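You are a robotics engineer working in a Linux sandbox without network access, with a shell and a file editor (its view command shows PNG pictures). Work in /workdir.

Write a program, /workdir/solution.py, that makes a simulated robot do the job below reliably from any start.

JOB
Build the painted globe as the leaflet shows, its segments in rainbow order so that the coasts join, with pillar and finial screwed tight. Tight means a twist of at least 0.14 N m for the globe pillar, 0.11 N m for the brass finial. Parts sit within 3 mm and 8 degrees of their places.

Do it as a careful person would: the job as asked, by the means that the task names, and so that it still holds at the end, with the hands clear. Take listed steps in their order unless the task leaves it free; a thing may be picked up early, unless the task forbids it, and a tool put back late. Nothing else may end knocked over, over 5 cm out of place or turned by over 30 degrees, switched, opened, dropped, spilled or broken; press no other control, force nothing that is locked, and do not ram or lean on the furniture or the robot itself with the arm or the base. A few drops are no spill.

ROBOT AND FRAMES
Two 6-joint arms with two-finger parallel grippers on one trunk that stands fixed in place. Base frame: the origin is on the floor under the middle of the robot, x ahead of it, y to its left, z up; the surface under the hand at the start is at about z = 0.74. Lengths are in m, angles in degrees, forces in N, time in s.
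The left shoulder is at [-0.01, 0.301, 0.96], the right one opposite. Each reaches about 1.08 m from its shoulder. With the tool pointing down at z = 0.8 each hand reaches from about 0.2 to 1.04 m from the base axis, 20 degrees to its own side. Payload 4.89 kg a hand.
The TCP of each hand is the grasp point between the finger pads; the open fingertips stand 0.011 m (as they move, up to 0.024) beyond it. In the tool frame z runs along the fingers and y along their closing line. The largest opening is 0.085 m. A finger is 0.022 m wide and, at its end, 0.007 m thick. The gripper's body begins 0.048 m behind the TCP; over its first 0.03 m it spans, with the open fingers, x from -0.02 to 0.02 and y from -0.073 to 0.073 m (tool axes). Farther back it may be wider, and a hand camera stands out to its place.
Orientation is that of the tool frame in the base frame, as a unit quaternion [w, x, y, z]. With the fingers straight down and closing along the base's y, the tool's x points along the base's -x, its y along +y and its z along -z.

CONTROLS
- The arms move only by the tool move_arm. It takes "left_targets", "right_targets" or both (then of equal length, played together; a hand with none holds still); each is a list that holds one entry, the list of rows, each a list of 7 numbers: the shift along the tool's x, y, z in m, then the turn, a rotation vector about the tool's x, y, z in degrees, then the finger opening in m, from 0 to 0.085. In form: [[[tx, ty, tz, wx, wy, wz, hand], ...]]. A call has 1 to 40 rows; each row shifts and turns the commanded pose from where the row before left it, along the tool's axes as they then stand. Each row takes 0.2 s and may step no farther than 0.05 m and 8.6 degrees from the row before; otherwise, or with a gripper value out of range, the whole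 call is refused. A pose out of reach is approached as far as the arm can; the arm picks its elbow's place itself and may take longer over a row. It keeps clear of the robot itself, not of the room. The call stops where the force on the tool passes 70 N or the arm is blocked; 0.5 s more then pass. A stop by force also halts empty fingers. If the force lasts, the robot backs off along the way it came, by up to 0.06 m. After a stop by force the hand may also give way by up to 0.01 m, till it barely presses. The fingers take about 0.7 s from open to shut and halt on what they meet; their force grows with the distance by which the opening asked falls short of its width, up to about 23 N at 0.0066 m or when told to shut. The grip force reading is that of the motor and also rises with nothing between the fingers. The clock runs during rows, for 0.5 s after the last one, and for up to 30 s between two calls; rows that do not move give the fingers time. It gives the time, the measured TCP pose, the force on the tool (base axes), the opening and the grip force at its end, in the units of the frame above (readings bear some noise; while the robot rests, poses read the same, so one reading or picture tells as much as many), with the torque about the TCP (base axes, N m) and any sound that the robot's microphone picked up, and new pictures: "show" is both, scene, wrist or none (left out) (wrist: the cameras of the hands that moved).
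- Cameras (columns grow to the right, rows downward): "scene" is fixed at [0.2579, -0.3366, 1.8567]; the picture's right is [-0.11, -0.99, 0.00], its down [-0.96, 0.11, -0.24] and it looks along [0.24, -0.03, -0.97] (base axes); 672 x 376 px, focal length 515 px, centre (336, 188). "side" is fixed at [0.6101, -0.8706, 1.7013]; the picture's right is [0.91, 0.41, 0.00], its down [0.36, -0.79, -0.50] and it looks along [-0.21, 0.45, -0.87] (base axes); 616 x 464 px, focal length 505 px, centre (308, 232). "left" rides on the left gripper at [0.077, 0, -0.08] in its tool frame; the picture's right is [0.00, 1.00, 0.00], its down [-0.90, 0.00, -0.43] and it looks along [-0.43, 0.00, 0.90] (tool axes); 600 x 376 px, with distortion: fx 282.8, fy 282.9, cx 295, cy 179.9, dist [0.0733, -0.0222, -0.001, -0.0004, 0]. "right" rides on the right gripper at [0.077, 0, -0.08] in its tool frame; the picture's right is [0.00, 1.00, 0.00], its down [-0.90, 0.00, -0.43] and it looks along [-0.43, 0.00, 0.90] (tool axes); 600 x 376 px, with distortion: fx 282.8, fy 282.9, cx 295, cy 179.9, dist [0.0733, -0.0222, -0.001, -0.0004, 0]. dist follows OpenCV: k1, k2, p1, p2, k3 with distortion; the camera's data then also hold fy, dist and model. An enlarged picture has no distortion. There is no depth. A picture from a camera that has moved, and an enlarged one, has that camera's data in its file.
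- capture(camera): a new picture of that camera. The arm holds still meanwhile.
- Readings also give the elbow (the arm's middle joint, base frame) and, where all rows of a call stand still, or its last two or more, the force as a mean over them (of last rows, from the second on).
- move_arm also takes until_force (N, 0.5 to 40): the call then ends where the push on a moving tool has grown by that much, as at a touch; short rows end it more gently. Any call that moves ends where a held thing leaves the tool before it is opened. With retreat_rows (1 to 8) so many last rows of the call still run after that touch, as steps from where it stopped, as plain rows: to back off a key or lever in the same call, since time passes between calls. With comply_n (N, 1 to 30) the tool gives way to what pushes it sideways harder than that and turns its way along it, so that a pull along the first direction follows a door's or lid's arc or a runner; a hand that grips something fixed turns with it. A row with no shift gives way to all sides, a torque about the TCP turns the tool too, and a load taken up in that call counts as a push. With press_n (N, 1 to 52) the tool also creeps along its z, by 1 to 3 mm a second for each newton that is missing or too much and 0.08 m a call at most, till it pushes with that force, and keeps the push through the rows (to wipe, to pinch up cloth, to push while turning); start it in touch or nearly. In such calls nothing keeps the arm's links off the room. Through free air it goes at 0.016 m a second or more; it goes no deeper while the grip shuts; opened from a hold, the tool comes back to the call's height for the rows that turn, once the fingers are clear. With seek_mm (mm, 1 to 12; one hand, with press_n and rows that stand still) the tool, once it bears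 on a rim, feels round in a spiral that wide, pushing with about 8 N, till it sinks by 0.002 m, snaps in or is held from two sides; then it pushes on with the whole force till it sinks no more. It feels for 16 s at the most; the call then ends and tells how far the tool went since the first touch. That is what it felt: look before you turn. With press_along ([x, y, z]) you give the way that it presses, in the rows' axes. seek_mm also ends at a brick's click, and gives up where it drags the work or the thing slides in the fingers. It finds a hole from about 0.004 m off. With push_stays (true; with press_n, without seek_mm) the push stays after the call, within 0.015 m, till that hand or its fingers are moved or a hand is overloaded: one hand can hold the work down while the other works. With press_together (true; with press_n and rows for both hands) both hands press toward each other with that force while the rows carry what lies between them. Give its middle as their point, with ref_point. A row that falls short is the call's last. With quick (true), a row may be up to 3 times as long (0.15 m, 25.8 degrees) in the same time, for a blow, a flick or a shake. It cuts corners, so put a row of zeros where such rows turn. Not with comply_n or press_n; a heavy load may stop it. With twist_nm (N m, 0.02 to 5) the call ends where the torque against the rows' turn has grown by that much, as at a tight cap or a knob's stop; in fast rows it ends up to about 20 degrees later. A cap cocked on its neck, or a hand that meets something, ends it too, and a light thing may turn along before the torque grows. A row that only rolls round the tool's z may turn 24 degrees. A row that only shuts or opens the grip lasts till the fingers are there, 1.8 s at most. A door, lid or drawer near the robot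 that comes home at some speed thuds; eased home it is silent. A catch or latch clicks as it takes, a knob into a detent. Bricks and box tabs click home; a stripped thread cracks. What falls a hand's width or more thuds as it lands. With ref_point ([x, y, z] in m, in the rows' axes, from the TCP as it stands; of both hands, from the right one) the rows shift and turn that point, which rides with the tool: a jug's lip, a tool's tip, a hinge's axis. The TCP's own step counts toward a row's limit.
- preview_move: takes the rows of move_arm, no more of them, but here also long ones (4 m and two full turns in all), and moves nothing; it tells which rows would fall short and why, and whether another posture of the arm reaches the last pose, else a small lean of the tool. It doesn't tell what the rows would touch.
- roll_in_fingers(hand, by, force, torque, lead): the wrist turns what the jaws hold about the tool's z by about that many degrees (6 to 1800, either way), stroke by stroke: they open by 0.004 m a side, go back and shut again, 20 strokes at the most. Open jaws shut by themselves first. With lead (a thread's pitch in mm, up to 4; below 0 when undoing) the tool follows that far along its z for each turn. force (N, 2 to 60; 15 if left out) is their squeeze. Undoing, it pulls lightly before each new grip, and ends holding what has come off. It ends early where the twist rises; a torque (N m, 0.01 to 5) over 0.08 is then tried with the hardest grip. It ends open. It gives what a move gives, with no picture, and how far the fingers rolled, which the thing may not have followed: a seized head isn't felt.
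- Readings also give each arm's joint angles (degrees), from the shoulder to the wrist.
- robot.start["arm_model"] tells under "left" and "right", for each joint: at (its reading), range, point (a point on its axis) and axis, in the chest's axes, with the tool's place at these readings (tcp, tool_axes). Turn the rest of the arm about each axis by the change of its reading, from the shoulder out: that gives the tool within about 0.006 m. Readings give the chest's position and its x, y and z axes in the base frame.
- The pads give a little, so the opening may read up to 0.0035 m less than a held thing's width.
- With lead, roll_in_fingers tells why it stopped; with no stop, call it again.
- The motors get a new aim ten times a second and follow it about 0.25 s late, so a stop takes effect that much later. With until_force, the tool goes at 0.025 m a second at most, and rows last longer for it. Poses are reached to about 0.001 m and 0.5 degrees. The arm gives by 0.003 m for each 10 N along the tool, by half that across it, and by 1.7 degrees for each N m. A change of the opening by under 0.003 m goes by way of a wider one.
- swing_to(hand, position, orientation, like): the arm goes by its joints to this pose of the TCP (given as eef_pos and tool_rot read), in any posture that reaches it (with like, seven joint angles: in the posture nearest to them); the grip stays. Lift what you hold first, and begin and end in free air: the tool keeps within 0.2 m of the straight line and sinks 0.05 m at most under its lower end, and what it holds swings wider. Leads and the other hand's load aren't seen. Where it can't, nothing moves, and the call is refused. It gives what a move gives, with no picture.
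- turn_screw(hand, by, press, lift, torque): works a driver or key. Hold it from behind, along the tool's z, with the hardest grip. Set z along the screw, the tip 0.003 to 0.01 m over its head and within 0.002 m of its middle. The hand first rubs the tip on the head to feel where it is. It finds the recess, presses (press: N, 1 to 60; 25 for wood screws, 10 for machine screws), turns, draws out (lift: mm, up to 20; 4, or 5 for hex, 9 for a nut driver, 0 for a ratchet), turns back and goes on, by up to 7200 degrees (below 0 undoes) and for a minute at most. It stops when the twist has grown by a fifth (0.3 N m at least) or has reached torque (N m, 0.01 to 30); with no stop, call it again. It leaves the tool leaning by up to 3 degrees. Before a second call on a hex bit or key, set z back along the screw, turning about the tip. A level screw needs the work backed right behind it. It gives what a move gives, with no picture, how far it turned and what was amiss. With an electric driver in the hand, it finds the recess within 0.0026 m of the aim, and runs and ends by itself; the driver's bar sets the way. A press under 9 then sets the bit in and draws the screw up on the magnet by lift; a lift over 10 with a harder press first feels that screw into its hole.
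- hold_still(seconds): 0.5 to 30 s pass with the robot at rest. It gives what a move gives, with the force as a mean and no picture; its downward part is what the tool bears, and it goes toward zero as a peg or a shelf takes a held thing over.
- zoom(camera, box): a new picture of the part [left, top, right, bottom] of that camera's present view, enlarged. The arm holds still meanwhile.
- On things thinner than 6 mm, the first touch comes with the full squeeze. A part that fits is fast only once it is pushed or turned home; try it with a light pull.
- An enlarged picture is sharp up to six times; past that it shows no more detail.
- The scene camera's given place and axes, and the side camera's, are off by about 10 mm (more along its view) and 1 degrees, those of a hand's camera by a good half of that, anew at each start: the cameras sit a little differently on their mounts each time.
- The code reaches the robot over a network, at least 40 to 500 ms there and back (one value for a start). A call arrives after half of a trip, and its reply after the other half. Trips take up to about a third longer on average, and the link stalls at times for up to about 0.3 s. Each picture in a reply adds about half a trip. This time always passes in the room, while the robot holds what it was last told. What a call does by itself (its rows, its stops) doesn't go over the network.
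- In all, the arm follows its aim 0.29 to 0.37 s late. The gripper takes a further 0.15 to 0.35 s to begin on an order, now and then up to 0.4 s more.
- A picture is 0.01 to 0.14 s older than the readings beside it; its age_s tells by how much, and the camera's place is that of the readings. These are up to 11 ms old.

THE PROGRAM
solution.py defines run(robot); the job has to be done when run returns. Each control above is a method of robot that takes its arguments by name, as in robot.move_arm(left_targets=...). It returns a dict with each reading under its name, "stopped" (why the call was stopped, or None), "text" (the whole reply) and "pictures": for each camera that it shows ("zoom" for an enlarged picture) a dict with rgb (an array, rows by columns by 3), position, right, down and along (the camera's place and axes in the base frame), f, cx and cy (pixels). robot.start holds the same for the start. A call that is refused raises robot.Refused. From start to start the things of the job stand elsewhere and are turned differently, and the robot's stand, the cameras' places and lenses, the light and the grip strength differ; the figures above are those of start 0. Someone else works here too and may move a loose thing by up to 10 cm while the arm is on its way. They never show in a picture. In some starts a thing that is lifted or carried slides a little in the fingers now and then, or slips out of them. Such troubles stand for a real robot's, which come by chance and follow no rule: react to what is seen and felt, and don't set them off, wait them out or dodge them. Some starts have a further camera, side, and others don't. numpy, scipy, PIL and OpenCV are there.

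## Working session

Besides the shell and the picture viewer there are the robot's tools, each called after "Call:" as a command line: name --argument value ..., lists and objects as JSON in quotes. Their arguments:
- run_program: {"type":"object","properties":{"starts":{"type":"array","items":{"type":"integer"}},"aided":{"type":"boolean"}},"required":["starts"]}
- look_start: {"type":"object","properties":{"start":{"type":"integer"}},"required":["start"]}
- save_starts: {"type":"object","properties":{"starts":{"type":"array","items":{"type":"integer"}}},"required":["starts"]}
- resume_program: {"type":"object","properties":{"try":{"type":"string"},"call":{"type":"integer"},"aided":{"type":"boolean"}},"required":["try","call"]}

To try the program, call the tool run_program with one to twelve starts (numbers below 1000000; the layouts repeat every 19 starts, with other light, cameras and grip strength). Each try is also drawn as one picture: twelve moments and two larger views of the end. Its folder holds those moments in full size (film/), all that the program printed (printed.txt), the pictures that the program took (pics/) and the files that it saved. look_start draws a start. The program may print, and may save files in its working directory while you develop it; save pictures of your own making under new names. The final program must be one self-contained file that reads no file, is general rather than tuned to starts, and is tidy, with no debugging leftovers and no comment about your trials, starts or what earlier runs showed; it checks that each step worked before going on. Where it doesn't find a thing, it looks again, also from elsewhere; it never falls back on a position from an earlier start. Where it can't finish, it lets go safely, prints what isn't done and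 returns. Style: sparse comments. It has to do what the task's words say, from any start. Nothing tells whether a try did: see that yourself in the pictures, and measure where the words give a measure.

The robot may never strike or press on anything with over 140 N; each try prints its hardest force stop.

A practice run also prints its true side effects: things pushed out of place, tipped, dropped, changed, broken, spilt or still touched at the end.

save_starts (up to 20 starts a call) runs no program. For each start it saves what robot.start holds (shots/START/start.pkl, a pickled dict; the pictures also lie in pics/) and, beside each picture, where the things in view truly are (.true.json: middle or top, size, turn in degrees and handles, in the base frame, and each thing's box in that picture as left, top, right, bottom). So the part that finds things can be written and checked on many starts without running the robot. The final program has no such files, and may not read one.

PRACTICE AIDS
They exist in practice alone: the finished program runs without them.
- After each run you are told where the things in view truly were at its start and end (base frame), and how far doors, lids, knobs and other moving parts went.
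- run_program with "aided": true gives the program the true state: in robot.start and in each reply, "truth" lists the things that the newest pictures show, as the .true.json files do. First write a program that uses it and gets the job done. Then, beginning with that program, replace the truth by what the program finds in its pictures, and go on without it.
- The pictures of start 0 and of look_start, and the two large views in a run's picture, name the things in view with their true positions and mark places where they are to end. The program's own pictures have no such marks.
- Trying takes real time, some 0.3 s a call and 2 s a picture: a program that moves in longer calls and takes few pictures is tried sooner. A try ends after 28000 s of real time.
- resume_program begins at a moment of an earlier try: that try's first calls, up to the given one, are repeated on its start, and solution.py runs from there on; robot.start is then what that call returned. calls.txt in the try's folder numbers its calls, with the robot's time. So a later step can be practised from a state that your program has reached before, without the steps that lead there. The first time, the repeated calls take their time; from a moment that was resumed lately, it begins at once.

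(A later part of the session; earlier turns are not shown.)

View /workdir/runs/027_start109/film.png

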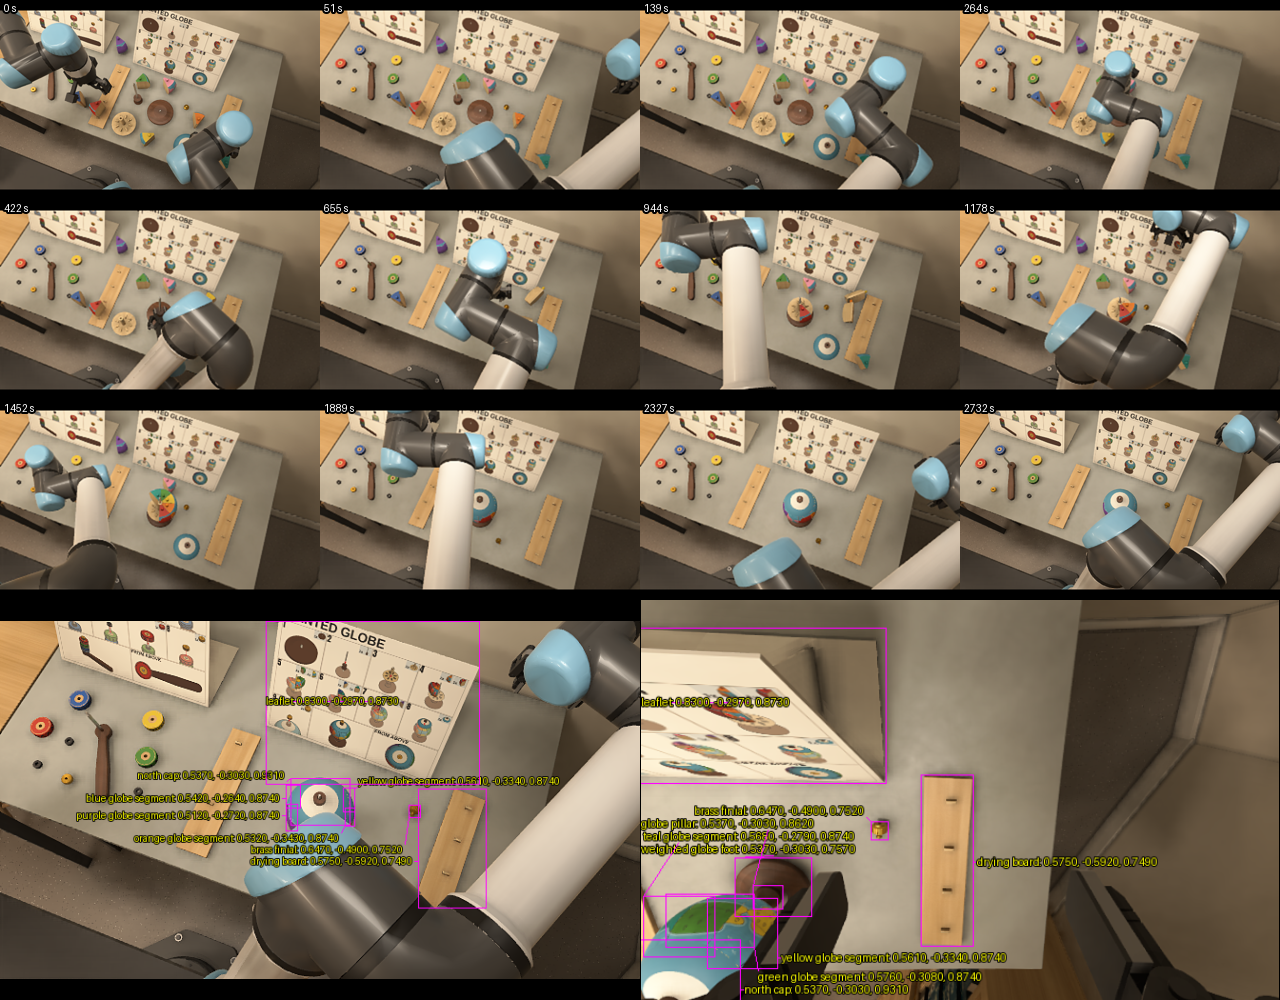

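```bash
cd /workdir; cat src/m_build.py
```

```text
# ---------------------------------------------------------------- looking

class Lookout:
    """Keeps the room's map and the globe's pose up to date with the right hand's camera."""
    # Camera place (x, y), heading and lean of a sweep over the table within reach.
    SWEEP = [(0.38, -0.6, 0, 20), (0.38, -0.4, 0, 20), (0.36, -0.18, 0, 20), (0.36, 0.04, 0, 20), (0.37, 0.23, 0, 24),
             (0.46, 0.12, 10, 34), (0.44, 0.2, -80, 10), (0.64, 0.1, -90, 14), (0.44, -0.08, -80, 14),
             (0.7, -0.24, -90, 14), (0.44, -0.44, -80, 14), (0.7, -0.62, -20, 10), (0.72, -0.76, 110, 14),
             (0.44, -0.68, 70, 14), (0.66, -0.44, 125, 14), (0.46, -0.28, 60, 16), (0.7, -0.08, 100, 14),
             (0.6, -0.05, 170, 15)]
    LOOSE = ("north", *RAINBOW, "south", "pillar", "finial")
    SURE = 0.45

    def __init__(self, robot):
        self.arm = Arm(robot, "right")
        self.room = self.plan = self.globe = None
        self.placed = ["foot"]
        self.held, self.in_hand, self.taken_from = None, Pose(), Pose()
        self.started, self.tight, self.doubted = None, None, Pose()
        self.sweeps, self.levelled = 0, False

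    def check_hold(self):
        if self.held and self.arm.width < SHAPES[self.held].handle[0]:
            name, self.held = self.held, None
            raise Trouble(f"{name} slipped out of the fingers")

    def go(self, *way, **options):
        stopped = self.arm.move(*way, **options)
        self.check_hold()
        if stopped and "left the tool" in stopped:
            stopped = self.arm.move(*way, **options)
        if stopped and not options.keys() & {"until_force", "twist_nm"}:
            raise Trouble(stopped)
        return stopped

    def travel(self, goal):
        """Goes there over everything else; says whether there was a way."""
        load = self.in_hand(SHAPES[self.held].hull) if self.held else None
        opening = round(max(self.arm.width, self.arm.opening), 3)
        for way in itertools.islice(self.plan.routes(self.arm.aim, goal, opening, load), 4):
            if self.arm.can_follow(way):
                self.go(*way, step=0.03 if self.held else 0.045)
                return True
        note('no route', goal.p)  # DBG
        return False

    def close_ups(self, points, without):
        self.arm.opening, views = WIDE, []
        for tool in itertools.islice(self.plan.viewpoints(points, without, views), 10):
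            if self.travel(tool):
                views.append(self.arm.picture(points, 0.012))
            if len(views) == 3:
                break
        return views

    def sweep(self, table):
        arm, views = self.arm, []
        arm.opening = WIDE
        shift, swivel = [(0, 0), (0.03, 20), (0.015, -20)][self.sweeps % 3]
        self.sweeps += 1
        for x, y, yaw, lean in self.SWEEP:
            eye = [x + shift * np.sign(0.55 - x), y - shift * np.sign(y + 0.25), table + 0.45]
            tool = Pose(eye, tool_down(yaw + swivel, 15 - lean)) @ Pose(-CAMERA.p)
            way = next(filter(None, (arm.path(arm.aim, tool, bow) for bow in (0, 0.06, -0.06))), None)
            if way:
                self.go(*way, step=0.045)
                views.append(arm.picture())
        return views

    def survey(self):
        """Maps the table and finds every part that isn't in the globe yet."""
        first = self.room is None
        table, before = (0.74, {}) if first else (self.room.table, self.room.parts)
        views = self.sweep(table)
        mount, points = calibrate(views)
        if first:
            self.arm.mount = mount
            self.arm.light = light_colour(views, plane_grid((0.35, -0.65), (0.7, 0.2), 0.01, table))
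            for view in views:
                view.adjust(self.arm.mount, self.arm.light)
        if self.globe:
            points = points[np.linalg.norm((points - self.globe.p)[:, :2], axis=1) > 0.09]
        leaflets = LEAFLET.find(views, points, table)
        leaflets += [old for old in ([] if first else self.room.leaflets)
                     if all(np.linalg.norm(old.p - new.p) > 0.2 for new in leaflets)]
        self.room = Room(table, views, leaflets)
        self.plan = Planner(self.arm, self.room)
        note('survey', len(views), len(points), mount.p * 1000, turn_of(mount.R))  # DBG
        if self.started:
            self.room.parts[self.started] = before[self.started]
        self.find_globe(views)
        doubtful = {}
        for name in [name for name in self.LOOSE if name not in self.room.parts]:
            finder = Finder(name, self.room, views)
            found = [finder.sharpen(before.get(name, self.globe @ SEATS[name]))]
            if found[0][1] < 0.6:
                found = best_first(found + finder.search())
            if found[0][1] < self.SURE:
                found = best_first(found + self.search_globe(name, views))
            if found[0][1] > 0.35:
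                self.room.parts[name] = found[0][0]
            if found[0][1] < 0.6 or name == "finial":
                doubtful[name] = found
            note(' ', name, [(p.p.round(3).tolist(), round(p.tilt), round(float(q), 2)) for p, q in found[:2]])  # DBG
        for name, found in doubtful.items():
            self.choose(name, found)
        self.room.map_ground(views)

    def search_globe(self, name, views):
        """Looks for a part that fell onto the south cap or onto the segments."""
        levels = [SEATS[above].p[2] for below, above in (("south", "red"), ("orange", "north")) if below in self.placed]
        return [candidate for level in levels
                for candidate in Finder(name, self.room, views, level).search(self.globe.p - 0.11, self.globe.p + 0.11)]

    def choose(self, name, found):
        """Looks closely at each likely place of a part and keeps the best."""
        shape, visited, best = SHAPES[name], [], (None, self.SURE)
        for pose, score in found:
            middle = pose(shape.middle)
            if len(visited) > 2 or best[1] > 0.6 or score < 0.1:
                break
            if any(np.linalg.norm(middle - other) < 0.03 for other in visited):
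                continue
            visited.append(middle)
            finder = Finder(name, self.room, self.close_ups(pose(shape.hull), [name]))
            results = [finder.sharpen(pose), *finder.search(middle - 0.08, middle + 0.08)]
            note('  choose', name, [(p.p.round(3).tolist(), round(p.tilt), round(float(q), 2)) for p, q in results[:3]])  # DBG
            best = max([best, *results], key=lambda candidate: candidate[1])
        self.room.parts.pop(name, None)
        if best[0]:
            self.room.parts[name] = best[0]

    def fit_globe(self, guess, views, others=(), reach=6 * MM):
        group = Group([(SHAPES[name], SEATS[name]) for name in self.placed])
        swivel = 0 if "south" not in self.placed else 8 if len(views) > 1 else 0.5
        slack = [5, 5, 0 if self.levelled else 2, 0, 0, swivel]
        return fit_edges(group, guess, views, slack, others=[*self.room.bodies(*self.placed), *others], reach=reach)

    def set_globe(self, pose):
        if self.started:
            self.room.parts[self.started] = pose @ self.globe.inv() @ self.room.parts[self.started]
        self.globe = pose
        self.room.parts.update({name: pose @ SEATS[name] for name in self.placed})

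    def find_globe(self, views):
        fits = [self.fit_globe(self.globe, views)] if self.globe else []
        if not fits or fits[0][1] < 0.65:
            feet = Finder("foot", self.room, views).search()[:3]
            yaws = range(0, 360 if "red" in self.placed else 45 if "south" in self.placed else 1, 15)
            for foot, _ in feet:
                turned = [Pose(foot.p, rot_z(yaw)) for yaw in yaws]
                turned.sort(key=lambda pose: -self.colours_agree(pose, views))
                fits += [self.fit_globe(pose, views) for pose in turned[:3]]
        if not fits or max(support for _, support in fits) < 0.5:
            raise Trouble("the foot was not found")
        self.set_globe(max(fits, key=lambda fit: fit[1])[0])

    def colours_agree(self, globe, views):
        seats = [(name, globe @ SEATS[name]) for name in RAINBOW if name in self.placed]
        return sum(Finder(name, self.room, views).likeness(seat.R[None], seat.p[None])[0] for name, seat in seats)

    def globe_points(self):
        names = self.placed + [self.started] * bool(self.started)
        return np.vstack([self.room.parts[name](SHAPES[name].hull) for name in names])

    def look_at_globe(self):
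        views = self.close_ups(self.globe_points(), [self.started, *self.placed])
        pose, support = self.fit_globe(self.globe, views, reach=10 * MM)
        note('globe', (pose.p - self.globe.p) * 1000, round(wrap(pose.yaw - self.globe.yaw), 1), round(support, 2), pose.p * 1000, round(pose.yaw, 1))  # DBG
        if support < 0.5:
            raise Trouble("the globe is not where it was")
        self.set_globe(pose)
        self.check_segments(views)
        return views

    def check_segments(self, views):
        """Makes sure that the segments set so far are still there, unless something lies on top of them."""
        if self.room.distance(self.globe(SEATS["finial"].p), ["pillar", "south", *RAINBOW]) < 0.05:
            return
        tops = SEGMENT.skin[0][SEGMENT.skin[2] == "own"]
        note('tops', [round(self.room.vote(views, self.room.parts[n](tops), n).mean(), 2).item() for n in RAINBOW if n in self.placed])  # DBG
        gone = [name for name in RAINBOW
                if name in self.placed and self.room.vote(views, self.room.parts[name](tops), name).mean() < 0.03]
        if gone:
            self.placed, self.started = [name for name in self.placed if name not in gone], None
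            raise Trouble(f"{gone[0]} is no longer in the globe")

    def level(self):
        """Touches the foot's stud, to make the heights that the camera sees agree with those of the fingers."""
        arm, stud = self.arm, self.globe(UP * (FOOT.height + finger_reach(0)))
        arm.opening = 0.0
        facing = heading(-arm.aim.R[:, 0])
        tools = (Pose(stud + UP * 8 * MM, tool_down(facing + yaw)) for yaw in range(0, 360, 30))
        if not (any(self.plan.can_enter(tool, 0.0) and self.travel(tool) for tool in tools) and arm.press(0.016, 3)):
            raise Trouble("the foot's stud is not where it was seen")
        error = UP * (arm.pose.p[2] - stud[2])
        note('level', error[2] * 1000, (self.globe.p + error) * 1000, arm.reading('contact_force'))  # DBG
        self.go(arm.aim.shifted(UP * 0.1))
        if abs(error[2]) > 6 * MM:
            raise Trouble("the fingers missed the foot's stud")
        arm.mount = CAMERA.inv() @ Pose(-error) @ CAMERA @ arm.mount
        self.room.parts = {name: pose.shifted(error) for name, pose in self.room.parts.items()}
        self.set_globe(self.globe.shifted(error))
        self.room.table, self.levelled = self.globe.p[2], True

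    def inspect(self, views):
        """Measures the part last left on the globe; says whether it sits in its place."""
        name = self.started
        shape, seat, finder = SHAPES[name], self.globe @ SEATS[name], Finder(name, self.room, views)
        guesses = [self.room.parts[name]] + [seat.shifted(UP * z) for z in (0, 5 * MM, 9 * MM)]
        pose, support = max((finder.fit(guess, 5 * MM) for guess in guesses), key=lambda fit: fit[1])
        off = seat.inv() @ pose
        note('inspect', name, off.p * 1000, turn_of(off.R), round(support, 2)); check(self, name, pose)  # DBG
        if support < 0.5:
            self.started = None
            raise Trouble(f"{name} is not on the globe")
        self.room.parts[name] = pose
        return np.linalg.norm(off(shape.middle) - shape.middle) < 2.4 * MM and off.tilt < 4

    def locate(self, name):
        if name not in self.room.parts:
            raise Trouble(f"{name} was not found")
        shape, pose = SHAPES[name], self.room.parts[name]
        finder = Finder(name, self.room, self.close_ups(pose(shape.hull), [name]))
        found = [finder.sharpen(pose)]
        if found[0][1] < 0.62:
            found += finder.search(pose(shape.middle) - 0.08, pose(shape.middle) + 0.08)
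        pose, score = max(found, key=lambda candidate: candidate[1])
        note('locate', name, len(finder.views), round(score, 2), pose.p * 1000, round(pose.tilt, 1)); check(self, name, pose)  # DBG
        if score < self.SURE or len(finder.views) < 2:
            raise Trouble(f"{name} is not where it was")
        self.room.parts[name] = Pose(pose.p, rot_z(pose.yaw)) if pose.tilt < 2.5 else pose


# ---------------------------------------------------------------- handling

class Handler(Lookout):
    """Picks parts up and sets them down."""

    def pick(self, name, grasp):
        arm, shape, guess = self.arm, SHAPES[name], self.room.parts[name]
        arm.opening = grasp.opening
        if not self.travel((guess @ grasp.pose).backed(grasp.hover)):
            raise Trouble(f"there is no way to {name}")
        slack = [1.2, 1.2, 0.4, *[0.5 * (guess.tilt > 1)] * 2, 1.5]
        pose, support = fit_edges(shape, guess, [arm.picture(guess(shape.hull))], slack,
                                  others=self.room.bodies(name), reach=4 * MM)
        note('hover', name, (pose.p - guess.p) * 1000, round(support, 2), 'lean', grasp.lean, 'contact', round(grasp.contact, 4), grasp.opening)  # DBG
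        if support < 0.45 and np.linalg.norm(guess.p - self.doubted.p) > 4 * MM:
            self.doubted = guess
            raise Trouble(f"{name} has been moved")
        self.taken_from = guess if support < 0.45 else pose
        tool = self.taken_from @ grasp.pose
        way = [tool.backed(distance) for distance in (grasp.hover - 5 * MM, 9 * MM, 5 * MM, 2 * MM, 0)]
        if self.go(*way, step=5 * MM, until_force=7):
            if np.linalg.norm(arm.pose.p - tool.p) > 3 * MM:
                self.go(tool.backed(grasp.hover), step=0.01)
                raise Trouble(f"the fingers met something at {name}")
            self.go(arm.aim.backed(MM))
        arm.grip(0)
        note('grip', arm.width, arm.reading('contact_force'), (arm.pose.p - tool.p) * 1000)  # DBG
        if abs(arm.width - 2 * shape.handle[0]) > 3.5 * MM:
            arm.grip(grasp.opening)
            self.go(tool.backed(0.035), step=0.01)
            raise Trouble(f"the fingers missed {name}")
        self.held, self.in_hand = name, grasp.pose.inv().shifted(-tool.local(arm.pose.p) * [1, 0, 1])
        self.started = None if self.started == name else self.started
        del self.room.parts[name]
        self.go(tool.shifted(UP * 0.02), step=5 * MM)

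    def look_in_hand(self):
        """Measures how the part sits between the fingers."""
        shape = SHAPES[self.held]
        view = self.arm.picture((self.arm.pose @ self.in_hand)(shape.hull), 8 * MM)
        pads, best = view.tool @ Pose(UP * 0.017), (view.tool @ self.in_hand, 0.0)
        slack = [2.5, 0.4, 5, 0.7, 4, 4]
< truncated lines 277-373 >
...t(name)
            if grasp:
                return self.pick(name, grasp)
            if not (self.shift_part(name) or self.unblock(name) or self.drag(name)):
                raise Trouble(f"{name} cannot be taken where it lies")
        raise Trouble(f"{name} could not be stood up")

    def empty_hand(self):
        name, spots = self.held, self.plan.free_spots(self.held)
        opening, grip = round(self.arm.width + 12 * MM, 3), self.in_hand.inv()
        places = itertools.chain(self.plan.place_to_stand(name, grip, opening, spots),
                                 self.plan.place_to_lie(name, grip, opening, spots, (self.arm.pose @ self.in_hand).R))
        for place in itertools.chain(itertools.islice(places, 12), [self.taken_from]):
            if self.travel(self.tool_for(place.shifted(UP * 0.03))):
                self.lower(place.p[2], 2.5)
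                self.let_go(12 * MM)
                return self.go(self.arm.aim.backed(0.035), step=8 * MM)
        raise Trouble(f"there is no room to set {name} down")

    def stand_clear(self):
        if self.held:
            self.empty_hand()
        elif self.arm.opening < self.arm.width - MM:
            self.arm.grip(min(round(self.arm.width + 12 * MM, 3), WIDE))
        self.go(self.plan.raised(self.arm.aim, self.room.table + 0.36), step=0.02)


# ---------------------------------------------------------------- building

class Builder(Handler):
    # How far each part sinks over its stud, rod or key, and how much of that is thread.
    ENTRY = dict(pillar=(12 * MM, 6 * MM), south=(160 * MM, 0), north=(53 * MM, 0), finial=(10 * MM, 6 * MM),
                 **dict.fromkeys(RAINBOW, (9 * MM, 0)))
    NUDGES = [rot_z(angle)[:, 0] * radius * MM for radius, angles in
              ((0, (0, 0)), (1.2, range(0, 360, 60)), (2.2, range(15, 360, 45))) for angle in angles]

    def bring(self, seat, shift, **options):
        """Moves the held part's bottom to this shift from its seat, without turning the tool."""
        lever = self.arm.pose.R @ self.in_hand.p
        return self.go(Pose(seat(shift) - lever, self.arm.aim.R), **options)

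    def line_up(self, seat, shift):
        """Measures the globe and the held part once more, and sets the part upright at the shift from its seat."""
        self.look_in_hand()
        view = self.arm.picture(self.globe_points())
        pose, support = self.fit_globe(self.globe, [view], [(SHAPES[self.held], view.tool @ self.in_hand)], 3 * MM)
        note('line up', (pose.p - self.globe.p) * 1000, round(wrap(pose.yaw - self.globe.yaw), 1), round(support, 2))  # DBG
        moved = np.linalg.norm((pose @ seat).p - (self.globe @ seat).p)
        if support < 0.45 or moved > 5 * MM:
            raise Trouble("the globe has been moved")
        self.set_globe(self.globe.toward(pose, 0.5 if moved < 1.2 * MM else 1))
        tool = self.tool_for(self.globe @ seat @ Pose(shift))
        if tool.tilt < (148 if self.held in ("north", "finial") else 168) or not self.arm.posture(tool, 0):
            raise Trouble(f"{self.held} hangs askew")
        if np.linalg.norm(turn_of(self.arm.pose.R.T @ tool.R)) > 0.7:
            self.go(tool, tool, step=5 * MM, twist=2)
        return self.globe @ seat

    def settle(self, seat, shift):
        """Poses are reached with some scatter, so this comes down again until the part is well centred."""
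        for _ in range(6):
            tool = Pose(seat(shift) - self.arm.pose.R @ self.in_hand.p, self.arm.aim.R)
            self.go(tool.shifted(UP * MM), tool, step=3 * MM)
            if np.linalg.norm((self.arm.pose.p - tool.p)[:2]) < 0.45 * MM:
                break

    def sink(self, seat, nudge):
        """Lowers the held part over its stud, rod or key; says whether it went in."""
        entry, thread = self.ENTRY[self.held]
        self.settle(seat, nudge + UP * (entry + 3 * MM))
        f = self.arm.reading('contact_force') @ seat.R  # DBG
        if entry > 0.03 and not self.arm.press(0.019, 4):
            self.go(self.arm.aim.shifted(UP * (seat.p[2] + 6 * MM - self.height())), step=4 * MM, until_force=9)
        left = self.lower(seat.p[2] + thread, 4)
        note('sink', round((left + thread) * 1000, 1), f, self.arm.reading('contact_force') @ seat.R, seat.local((self.arm.pose @ self.in_hand).p)[:2] * 1000)  # DBG
        return left < 2 * MM

    def insert(self, seat_in_globe, near):
        """Goes in from the shift near, and again a little aside where the part catches."""
        gate = np.array([near[0] / 6, 0, self.ENTRY[self.held][0] + 4 * MM])
        for nudge in self.NUDGES[:8 if self.held in RAINBOW else None]:
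            seat = self.line_up(seat_in_globe, near)
            if not self.bring(seat, gate, step=5 * MM, until_force=5) and self.sink(seat, nudge + [gate[0] / 16, 0, 0]):
                self.started = self.held
                return
            self.go(self.arm.aim.shifted(UP * max(seat(gate)[2] - self.height(), 0)), step=5 * MM)
            self.bring(seat, near, step=5 * MM)
        raise Trouble(f"{self.held} does not go into its place")

    def set_segment(self, name):
        seat = self.globe @ SEATS[name]
        lift = self.room.table + Planner.CARRY - seat.p[2]
        near = [0.03, 0, lift]
        if self.travel(self.tool_for(seat @ Pose([0.1, 0, lift]))):
            self.go(self.tool_for(seat @ Pose(near)), step=0.015)
        elif not self.travel(self.tool_for(seat @ Pose(near))):
            raise Trouble("there is no way to the globe")
        self.insert(SEATS[name], near)
        self.let_go(4.5 * MM)
        self.go(self.arm.aim.shifted(UP * 0.02), step=5 * MM)
        self.go(self.arm.aim.shifted(UP * 0.06), step=0.02)

    def set_on_axis(self, name):
        arm, near = self.arm, UP * (self.ENTRY[name][0] + 0.018)
        part = arm.aim @ self.in_hand
        seat = Pose(self.globe(SEATS[name].p), rot_z(part.yaw + arm.roll - np.clip(arm.roll, -90, 90)))
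        aside = (part.p - seat.p) * [1, 1, 0]
        if name != "pillar" and np.linalg.norm(aside) > 0.22:
            self.travel(self.tool_for(seat.shifted(0.16 * unit(aside)).at_height(self.room.table + Planner.CARRY)))
        if not self.travel(self.tool_for(seat.shifted(near))):
            raise Trouble("there is no way to the globe")
        self.insert(self.globe.inv() @ seat, near)
        self.let_go(12 * MM)

    def centre_on(self, name, roll):
        """Puts the open fingers round a part on its thread; gives how far it still has to go down."""
        shape, view = SHAPES[name], self.arm.picture(self.globe_points())
        globe, support = self.fit_globe(self.globe, [view])
        seat = globe @ SEATS[name]
        pose, upright = fit_edges(shape, seat.at_height(self.room.parts[name].p[2]), [view], [0.3, 0.3, 3, 0, 0, 0],
                                  others=self.room.bodies(name), reach=3 * MM)
        note('thread', name, round((pose.p[2] - seat.p[2]) * 1000, 1), round(support, 2), round(upright, 2), (self.arm.pose.p - globe.p)[:2] * 1000, (pose.p - globe.p)[:2] * 1000); check(self, name, pose)  # DBG
        if min(support, upright) < 0.45:
            raise Trouble(f"{name} is not on its thread")
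        self.set_globe(globe)
        self.room.parts[name] = pose
        self.go(self.grip_from_above(name), step=5 * MM)
        self.roll(roll - self.arm.roll)
        return pose.p[2] - seat.p[2]

    def grip_from_above(self, name):
        shape = SHAPES[name]
        grasp = Grasp(shape, heading(-self.arm.aim.R[:, 0]), 0, 0, shape.level, 0)
        return Pose(self.room.parts[name].p) @ grasp.pose

    def roll(self, angle, pitch=0.0, twist=22, **options):
        way = [self.arm.aim @ Pose(UP * pitch * a / 360, rot_z(a)) for a in np.linspace(0, angle, 4)[1:]]
        return self.go(*way, twist=twist, **options)

    def spin_down(self, name, pitch, squeeze):
        """Turns a part down its thread, stroke by stroke, until it bears."""
        width, lefts, bears = 2 * SHAPES[name].handle[0], [np.inf] * 2, False
        self.arm.opening = round(width + 12 * MM, 4)
        if np.linalg.norm(self.arm.aim.p - self.grip_from_above(name).p) > 0.02:
            above = self.grip_from_above(name).backed(0.06)
            if not any(self.travel(above @ Pose(R=rot_z(angle))) for angle in (0, 90, -90)):
                raise Trouble(f"there is no way to {name}")
        for _ in range(14):
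            lefts.append(self.centre_on(name, -162))
            if lefts[-1] < 2.5 * MM and bears or max(lefts[-3:]) < 0.3 * MM:
                return
            self.arm.grip(width - squeeze)
            bears = self.roll(324, pitch, twist=18, twist_nm=0.05)
            note('  stroke', self.arm.reading('wrist_torque'), self.arm.reading('contact_force'), self.arm.width, self.arm.reading('finger_force'))  # DBG
            self.arm.grip(round(width + 12 * MM, 4))
        raise Trouble(f"{name} does not screw down")

    def turn_tight(self, sweep, step, wanted, dip):
        """Grips, bears down so that the foot holds, and turns in steps until the wanted twist is felt at rest."""
        arm, axis = self.arm, self.globe.p
        arm.grip(0)
        self.go(arm.aim.shifted(-UP * dip))
        for _ in range(int(sweep / step)):
            if not arm.can_follow([arm.aim.turned(rot_z(-step), axis)]):
                return
            self.go(arm.aim.turned(rot_z(-step), axis), twist=1.5)
            twists = [arm.twist_about(axis)]
            while len(twists) < 4 and np.mean(twists) > wanted - 0.02:
                self.go(arm.aim)
                twists.append(arm.twist_about(axis))
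            note('  twist', np.array(twists), arm.width, arm.reading('contact_force'), round(arm.pose.yaw, 1))  # DBG
            if np.mean(twists) > wanted:
                self.tight = self.started
                print(f"The {self.tight} holds a twist of {np.mean(twists):.2f} N m.")
                return

    def make_room_at_collar(self):
        """Moves the part that keeps the hand from the pillar's collar."""
        tall = [name for name in self.neighbours(self.globe.p, 0.3) if SHAPES[name].height > 0.05]
        for name in sorted(tall, key=lambda other: not any(self.plan.supposing(other).collar_grips(16))):
            self.locate(name)
            if self.shift_part(name):
                return
        raise Trouble("there is no room for the hand at the pillar's collar")

    def screw_pillar(self):
        """The rod is too thin to carry the twist, so the last turn is made by the wooden collar."""
        arm = self.arm
        for _ in range(5):
            self.spin_down("pillar", 1.25 * MM, 8 * MM)
            self.stand_clear()
            self.look_at_globe()
            self.room.parts["pillar"], arm.opening = self.globe @ SEATS["pillar"], 0.056
            grips = ((tool, sweep) for sweep in (32, 16) for tool in self.plan.collar_grips(sweep))
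            tool, sweep = next((grip for grip in grips if self.travel(grip[0].backed(0.035))), (None, 0))
            note('collar', tool and round(tool.tilt), sweep)  # DBG
            if not tool:
                self.make_room_at_collar()
                continue
            if not self.go(tool, step=5 * MM, until_force=8):
                self.turn_tight(sweep, 4, 0.18, 1.5 * MM)
                arm.grip(0.056)
            self.go(arm.aim.backed(5 * MM).shifted(UP * 0.03), step=0.01)
            if self.tight == "pillar":
                return
            self.stand_clear()
        raise Trouble("the pillar does not get tight")

    def screw_finial(self):
        self.spin_down("finial", MM, 2.5 * MM)
        self.centre_on("finial", -60)
        self.turn_tight(150, 2.5, 0.15, 3 * MM)
        self.arm.grip(0.036)
        if self.tight != "finial":
            raise Trouble("the finial does not get tight")

    def add(self, name):
        screw = {"pillar": self.screw_pillar, "finial": self.screw_finial}.get(name)
        if not (self.started == name and (self.inspect(self.look_at_globe()) or screw)):
            if self.started:
                self.take_back(name)
            else:
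                self.free(name)
                self.fetch(name)
            (self.set_segment if name in RAINBOW else self.set_on_axis)(name)
        if screw and self.tight != name:
            screw()
        self.stand_clear()
        views = self.look_at_globe()
        if not self.inspect(views):
            self.tight = None
            raise Trouble(f"{name} does not sit in its place")
        self.placed.append(name)
        self.started = None
        if name == "south":
            # The rainbow starts on the key that leaves the last gap facing the robot.
            self.globe = Pose(self.globe.p, rot_z(225 + wrap(self.room.parts[name].yaw, 45)))
        self.set_globe(self.fit_globe(self.globe, views, reach=3 * MM)[0])

    def take_back(self, name):
        grasp = self.plan.grasp_to_fit(name)
        if not grasp:
            raise Trouble(f"{name} cannot be taken off the globe again")
        self.pick(name, grasp)

    def free(self, name):
        """Stands up any part that leans on this one, or lies where the globe will be in the way."""
        for other, pose in list(self.room.parts.items()):
            if other != name and name in self.room.parts and pose.tilt > 10:
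                leans = SHAPES[name].distance(self.room.parts[name].local(pose(SHAPES[other].hull))).min() < 4 * MM
                handle = pose(UP * SHAPES[other].height)
                if leans or name == "pillar" and np.linalg.norm(handle - self.globe.p) < 0.17:
                    self.locate(other)
                    self.shift_part(other)

    def missing(self):
        return [name for name in SEATS if name not in self.placed]

    def build(self):
        setbacks, mapped = [], False
        while self.missing() and setbacks.count(self.missing()[0]) < 8:
            try:
                if not mapped:
                    if self.room:
                        self.stand_clear()
                    self.survey()
                    self.look_at_globe()
                    if not self.levelled:
                        self.level()
                    mapped = True
                self.add(self.missing()[0])
            except (Trouble, self.arm.robot.Refused) as trouble:
                print(f"Looking again: {trouble}")
                setbacks.append(self.missing()[0])
                if len(setbacks) >= LIMIT: return  # DBG
                mapped = False


def run(robot):
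    left = Arm(robot, "left")
    left.move(left.aim.at_height(1.12), Pose([0.36, 0.62, 1.15], left.aim.R))
    builder = Builder(robot)
    builder.arm.move(builder.arm.aim.at_height(1.06), Pose([0.46, -0.55, 1.11], builder.arm.aim.R))
    builder.build()
    try:
        if builder.room:
            builder.stand_clear()
    except (Trouble, robot.Refused) as trouble:
        print(trouble)
    print(f"Not done: {', '.join(builder.missing())}" if builder.missing() else "The globe is built.")
```

```bash
cd /workdir; wc -l runs/027_start109/calls.txt; grep -n "roll_in" runs/027_start109/calls.txt | cut -c1-260; ls runs/027_start109; ls runs/027_start109/pics | wc -l
```

```text
1442 runs/027_start109/calls.txt
calls.txt
film
film.png
pics
printed.txt
solution.py
864
```

```bash
cd /workdir; sed -n 270,376p src/m_build.py
```

```text
    def look_in_hand(self):
        """Measures how the part sits between the fingers."""
        shape = SHAPES[self.held]
        view = self.arm.picture((self.arm.pose @ self.in_hand)(shape.hull), 8 * MM)
        pads, best = view.tool @ Pose(UP * 0.017), (view.tool @ self.in_hand, 0.0)
        slack = [2.5, 0.4, 5, 0.7, 4, 4]
        for drop, swing in ((0, 0), (4, 0), (0, 8), (0, -8), (8, 0), (2, 18), (2, -18), (16, 0)):
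            guess = pads @ Pose(UP * drop * MM, rot_y(swing)) @ pads.inv() @ view.tool @ self.in_hand
            fit = fit_edges(shape, guess, [view], slack, pads)
            best = max(best, fit, key=lambda found: found[1])
            if best[1] > 0.78:
                break
        best = fit_edges(shape, best[0], [view], slack, pads, reach=2 * MM)
        d = pads.inv() @ best[0] @ self.in_hand.inv() @ view.tool.inv() @ pads; note('in hand', self.held, d.p * 1000, turn_of(d.R), round(best[1], 2), (drop, swing)); check(self, self.held, best[0])  # DBG
        if best[1] < 0.45:
            raise Trouble(f"{self.held} sits badly in the fingers")
        self.in_hand = view.tool.inv() @ best[0]

    def tool_for(self, place):
        """The tool pose that brings the held part there."""
        return place @ self.in_hand.inv()

    def height(self):
        return (self.arm.pose @ self.in_hand).p[2]

    def lower(self, z, force):
        """Lowers the held part gently until it rests, at about that height; gives how far it stays above."""
        for _ in range(3):
            if self.arm.press(max(self.height() - z, 0) + 2.5 * MM, force):
                break
        left = self.height() - z
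        self.arm.press(MM, 1)
        self.check_hold()
        return left

    def let_go(self, play):
        name, self.held = self.held, None
        self.room.parts[name] = self.arm.pose @ self.in_hand
        self.arm.grip(round(2 * SHAPES[name].handle[0] + play, 4))

    def put_down(self, place, play=12 * MM):
        if not self.travel(self.tool_for(place.shifted(UP * 0.03))):
            raise Trouble(f"there is no way to set {self.held} down")
        self.look_in_hand()
        self.go(*(self.tool_for(place.shifted(UP * z)) for z in (0.02, 5 * MM)), step=5 * MM, twist=3)
        self.lower(place.p[2], 2.5)
        note('put down', self.arm.reading('contact_force'), (self.height() - place.p[2]) * 1000)  # DBG
        self.let_go(play)
        self.go(self.arm.aim.shifted(UP * MM), self.arm.aim.shifted(UP * 3 * MM).backed(0.035), step=8 * MM)

    def shift_part(self, name):
        """Stands a part up where it is easy to take, or brings it nearer to that; says whether there was a way."""
        pose = self.room.parts[name]
        for grasp, place in self.plan.regrasps(name):
            start, end = pose @ grasp.pose, place @ grasp.pose
            load = grasp.pose.inv()(SHAPES[name].hull)
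            there = next(self.plan.routes(self.arm.aim, start.backed(0.035), grasp.opening), None)
            across = there and next(self.plan.routes(start, end, grasp.opening, load, [name]), None)
            if across and self.arm.can_follow([*there, start, *across, end.backed(0.045)]):
                note('shift', name, 'tool tilt', round(180 - start.tilt), round(180 - end.tilt), place.p, round(place.tilt), self.arm.posture(start)[0], self.arm.posture(end)[0])  # DBG
                self.pick(name, grasp)
                self.put_down(place, grasp.opening - 2 * SHAPES[name].handle[0])
                return True
        return False

    def neighbours(self, point, within):
        """The loose parts near a point, the nearest first."""
        gaps = {name: SHAPES[name].distance(pose.local(point)) for name, pose in self.room.parts.items()
                if name not in (self.started, *self.placed)}
        return sorted((name for name in gaps if gaps[name] < within), key=gaps.get)

    def unblock(self, name):
        """Moves a part that keeps the hand from this one."""
        others = self.neighbours(self.room.parts[name](UP * SHAPES[name].height), 0.15)
        for other in others:
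            if other != name and any(self.plan.supposing(other).regrasps(name)):
                self.locate(other)
                if self.shift_part(other):
                    return True
        return False

    def drag(self, name):
        """Slides a lying segment out of a corner; says whether there was a way."""
        arm, pose = self.arm, self.room.parts[name]
        for tool, width, opening, shift in self.plan.drags(name) if name in RAINBOW and pose.tilt > 60 else ():
            arm.opening = opening
            if not self.travel(tool.backed(0.06)):
                continue
            note('drag', name, round(180 - tool.tilt), width, shift)  # DBG
            if not self.go(tool, step=5 * MM, until_force=7):
                arm.grip(width - 5 * MM)
                note('  pinch', arm.width, arm.reading('finger_force'))  # DBG
                self.go(tool.shifted(shift), step=5 * MM, until_force=8)
                self.room.parts[name] = pose.shifted(arm.aim.p - tool.p)
                arm.grip(opening)
            self.go(arm.aim.backed(0.06), step=0.01)
            return True
        return False

    def fetch(self, name):
        for _ in range(5):
            self.locate(name)
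            grasp = self.plan.grasp_to_fit(name)
            if grasp:
                return self.pick(name, grasp)
            if not (self.shift_part(name) or self.unblock(name) or self.drag(name)):
```

```bash
cd /workdir; head -c 600 runs/027_start109/calls.txt; echo; awk 'NR>=880 && NR<=1090' runs/027_start109/calls.txt | cut -c1-110 | paste - - | head -110; cat tools/pic.py; cat tools/mont.py
```

```text
1 0.2 s zoom
2 5.9 s move_arm
3 6.2 s zoom
4 8.7 s move_arm
5 10.1 s move_arm
6 10.4 s zoom
7 12.9 s move_arm
8 13.2 s zoom
9 15.9 s move_arm
10 16.2 s zoom
11 18.9 s move_arm
12 19.2 s zoom
13 21.8 s move_arm
14 22.1 s zoom
15 24.2 s move_arm
16 24.5 s zoom
17 28.2 s move_arm
18 28.6 s zoom
19 31.2 s move_arm
20 31.7 s zoom
21 34.6 s move_arm
22 35.0 s zoom
23 38.1 s move_arm
24 38.5 s zoom
25 41.7 s move_arm
26 42.0 s zoom
27 45.5 s move_arm
28 45.9 s zoom
29 51.0 s move_arm
30 51.3 s zoom
31 54.2 s move_arm
32 54.6 s zoom
33 57.7 s move_arm
34 58.0 s zoom
35 61.5 s move_arm
36 61.8 s zoom
3
880 1730.3 s preview_move	881 1734.7 s move_arm
882 1735.0 s zoom	883 1735.5 s preview_move
884 1741.5 s move_arm	885 1741.8 s zoom
886 1744.2 s preview_move	887 1747.4 s move_arm
888 1747.7 s zoom	889 1748.2 s preview_move
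890 1753.1 s move_arm	891 1753.5 s zoom
892 1754.0 s preview_move	893 1758.9 s move_arm
894 1759.2 s zoom	895 1760.2 s preview_move
896 1769.9 s move_arm	897 1771.6 s move_arm
898 1771.9 s zoom	899 1775.1 s move_arm
900 1776.6 s move_arm	901 1778.5 s move_arm
902 1778.8 s preview_move	903 1783.7 s move_arm
904 1784.0 s zoom	905 1784.5 s zoom
906 1787.0 s move_arm	907 1788.5 s move_arm
908 1789.8 s move_arm	909 1792.2 s move_arm
910 1793.9 s move_arm	911 1795.1 s move_arm
912 1796.7 s move_arm	913 1797.0 s zoom
914 1797.5 s zoom	915 1800.0 s move_arm
916 1801.5 s move_arm	917 1802.9 s move_arm
918 1804.2 s move_arm	919 1805.5 s move_arm
920 1806.9 s move_arm	921 1808.2 s move_arm
922 1809.6 s move_arm	923 1812.1 s move_arm
924 1813.8 s move_arm	925 1815.4 s move_arm
926 1815.7 s zoom	927 1818.3 s move_arm
928 1821.4 s move_arm	929 1821.8 s zoom
930 1824.2 s move_arm	931 1824.6 s zoom
932 1827.3 s move_arm	933 1827.7 s zoom
934 1830.4 s move_arm	935 1830.7 s zoom
936 1833.2 s move_arm	937 1833.5 s zoom
938 1835.6 s move_arm	939 1836.0 s zoom
940 1839.7 s move_arm	941 1840.1 s zoom
942 1842.8 s move_arm	943 1843.1 s zoom
944 1846.0 s move_arm	945 1846.3 s zoom
946 1849.4 s move_arm	947 1849.8 s zoom
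948 1853.1 s move_arm	949 1853.4 s zoom
950 1857.1 s move_arm	951 1857.5 s zoom
952 1862.3 s move_arm	953 1862.7 s zoom
954 1865.5 s move_arm	955 1865.9 s zoom
956 1868.9 s move_arm	957 1869.3 s zoom
958 1872.8 s move_arm	959 1873.1 s zoom
960 1876.2 s move_arm	961 1876.6 s zoom
962 1879.5 s move_arm	963 1879.8 s zoom
964 1885.8 s preview_move	965 1888.5 s move_arm
966 1888.8 s zoom	967 1889.3 s preview_move
968 1893.7 s move_arm	969 1894.0 s zoom
970 1894.5 s preview_move	971 1898.8 s move_arm
972 1899.2 s zoom	973 1900.6 s preview_move
974 1902.1 s move_arm	975 1902.4 s zoom
976 1902.9 s preview_move	977 1907.3 s move_arm
978 1907.6 s zoom	979 1908.1 s preview_move
980 1912.2 s move_arm	981 1912.5 s zoom
982 1914.8 s move_arm	983 1916.7 s move_arm
984 1917.0 s zoom	985 1919.6 s move_arm
986 1919.9 s zoom	987 1922.2 s move_arm
988 1922.6 s zoom	989 1925.3 s move_arm
990 1925.6 s zoom	991 1928.1 s move_arm
992 1928.4 s zoom	993 1930.5 s move_arm
994 1930.9 s zoom	995 1934.4 s move_arm
996 1934.7 s zoom	997 1937.0 s move_arm
998 1937.3 s zoom	999 1940.1 s move_arm
1000 1940.4 s zoom	1001 1943.3 s move_arm
1002 1943.8 s zoom	1003 1947.4 s move_arm
1004 1947.7 s zoom	1005 1951.5 s move_arm
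1006 1951.9 s zoom	1007 1956.9 s move_arm
1008 1957.4 s zoom	1009 1959.9 s move_arm
1010 1960.2 s zoom	1011 1963.0 s move_arm
1012 1963.4 s zoom	1013 1966.9 s move_arm
1014 1967.3 s zoom	1015 1970.0 s move_arm
1016 1970.3 s zoom	1017 1973.4 s move_arm
1018 1973.7 s zoom	1019 1981.4 s preview_move
1020 1984.7 s move_arm	1021 1985.0 s zoom
1022 1985.5 s preview_move	1023 1985.8 s preview_move
1024 1986.2 s preview_move	1025 1986.5 s preview_move
1026 1986.9 s preview_move	1027 1990.8 s move_arm
1028 1991.1 s zoom	1029 1991.6 s preview_move
1030 1991.9 s preview_move	1031 1992.3 s preview_move
1032 1992.6 s preview_move	1033 1992.9 s preview_move
1034 1996.3 s move_arm	1035 1996.6 s zoom
1036 1997.6 s preview_move	1037 2003.9 s move_arm
1038 2004.2 s zoom	1039 2004.7 s preview_move
1040 2009.2 s move_arm	1041 2009.6 s zoom
1042 2010.1 s preview_move	1043 2014.6 s move_arm
1044 2014.9 s zoom	1045 2016.1 s preview_move
1046 2018.4 s move_arm	1047 2018.8 s zoom
1048 2019.3 s preview_move	1049 2023.7 s move_arm
1050 2024.0 s zoom	1051 2024.5 s preview_move
1052 2030.4 s move_arm	1053 2030.8 s zoom
1054 2033.1 s move_arm	1055 2041.6 s move_arm
1056 2042.0 s zoom	1057 2045.3 s move_arm
1058 2045.6 s zoom	1059 2048.1 s move_arm
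1060 2048.5 s zoom	1061 2051.2 s move_arm
1062 2051.6 s zoom	1063 2054.1 s move_arm
1064 2054.4 s zoom	1065 2056.6 s move_arm
1066 2057.0 s zoom	1067 2060.7 s move_arm
1068 2061.0 s zoom	1069 2063.5 s move_arm
1070 2063.9 s zoom	1071 2066.8 s move_arm
1072 2067.2 s zoom	1073 2070.1 s move_arm
1074 2070.4 s zoom	1075 2073.5 s move_arm
1076 2073.8 s zoom	1077 2077.3 s move_arm
1078 2077.7 s zoom	1079 2082.3 s move_arm
1080 2082.7 s zoom	1081 2085.5 s move_arm
1082 2085.8 s zoom	1083 2088.9 s move_arm
1084 2089.2 s zoom	1085 2092.6 s move_arm
1086 2092.9 s zoom	1087 2095.8 s move_arm
1088 2096.1 s zoom	1089 2099.0 s move_arm
1090 2099.4 s zoom	
import sys,glob
d='runs/'+sys.argv[1]; z=[int(l.split()[0]) for l in open(d+'/calls.txt') if l.strip().endswith('zoom')]; f=sorted(glob.glob(d+'/pics/*_zoom.png'),key=lambda s:int(s.split('/')[-1].split('_')[0]))
if len(z)!=len(f): print('count',len(z),len(f),file=sys.stderr)
print(' '.join(f[z.index(int(n))] for n in sys.argv[2:]))
import sys,cv2,numpy as np,glob,os
out=sys.argv[1]; cols=int(sys.argv[2]); sc=float(sys.argv[3]); fs=sys.argv[4:]
ims=[cv2.imread(f) for f in fs]
H=max(i.shape[0] for i in ims); W=max(i.shape[1] for i in ims)
o=[]
for f,i in zip(fs,ims):
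    c=np.zeros((H,W,3),np.uint8); c[:i.shape[0],:i.shape[1]]=i
    c=cv2.resize(c,None,fx=sc,fy=sc,interpolation=cv2.INTER_AREA if sc<1 else cv2.INTER_CUBIC)
    cv2.putText(c,os.path.basename(f)[:-4],(3,12),0,0.4,(0,255,0),1); o.append(c)
while len(o)%cols: o.append(o[0]*0)
cv2.imwrite(out,np.vstack([np.hstack(o[i:i+cols]) for i in range(0,len(o),cols)]))
```

```bash
cd /workdir; python tools/mont.py o.png 4 0.6 $(python tools/pic.py 027_start109 888 891 894 898 904 905 913 914 926 966 969 972)
```

```text
(no output)
```

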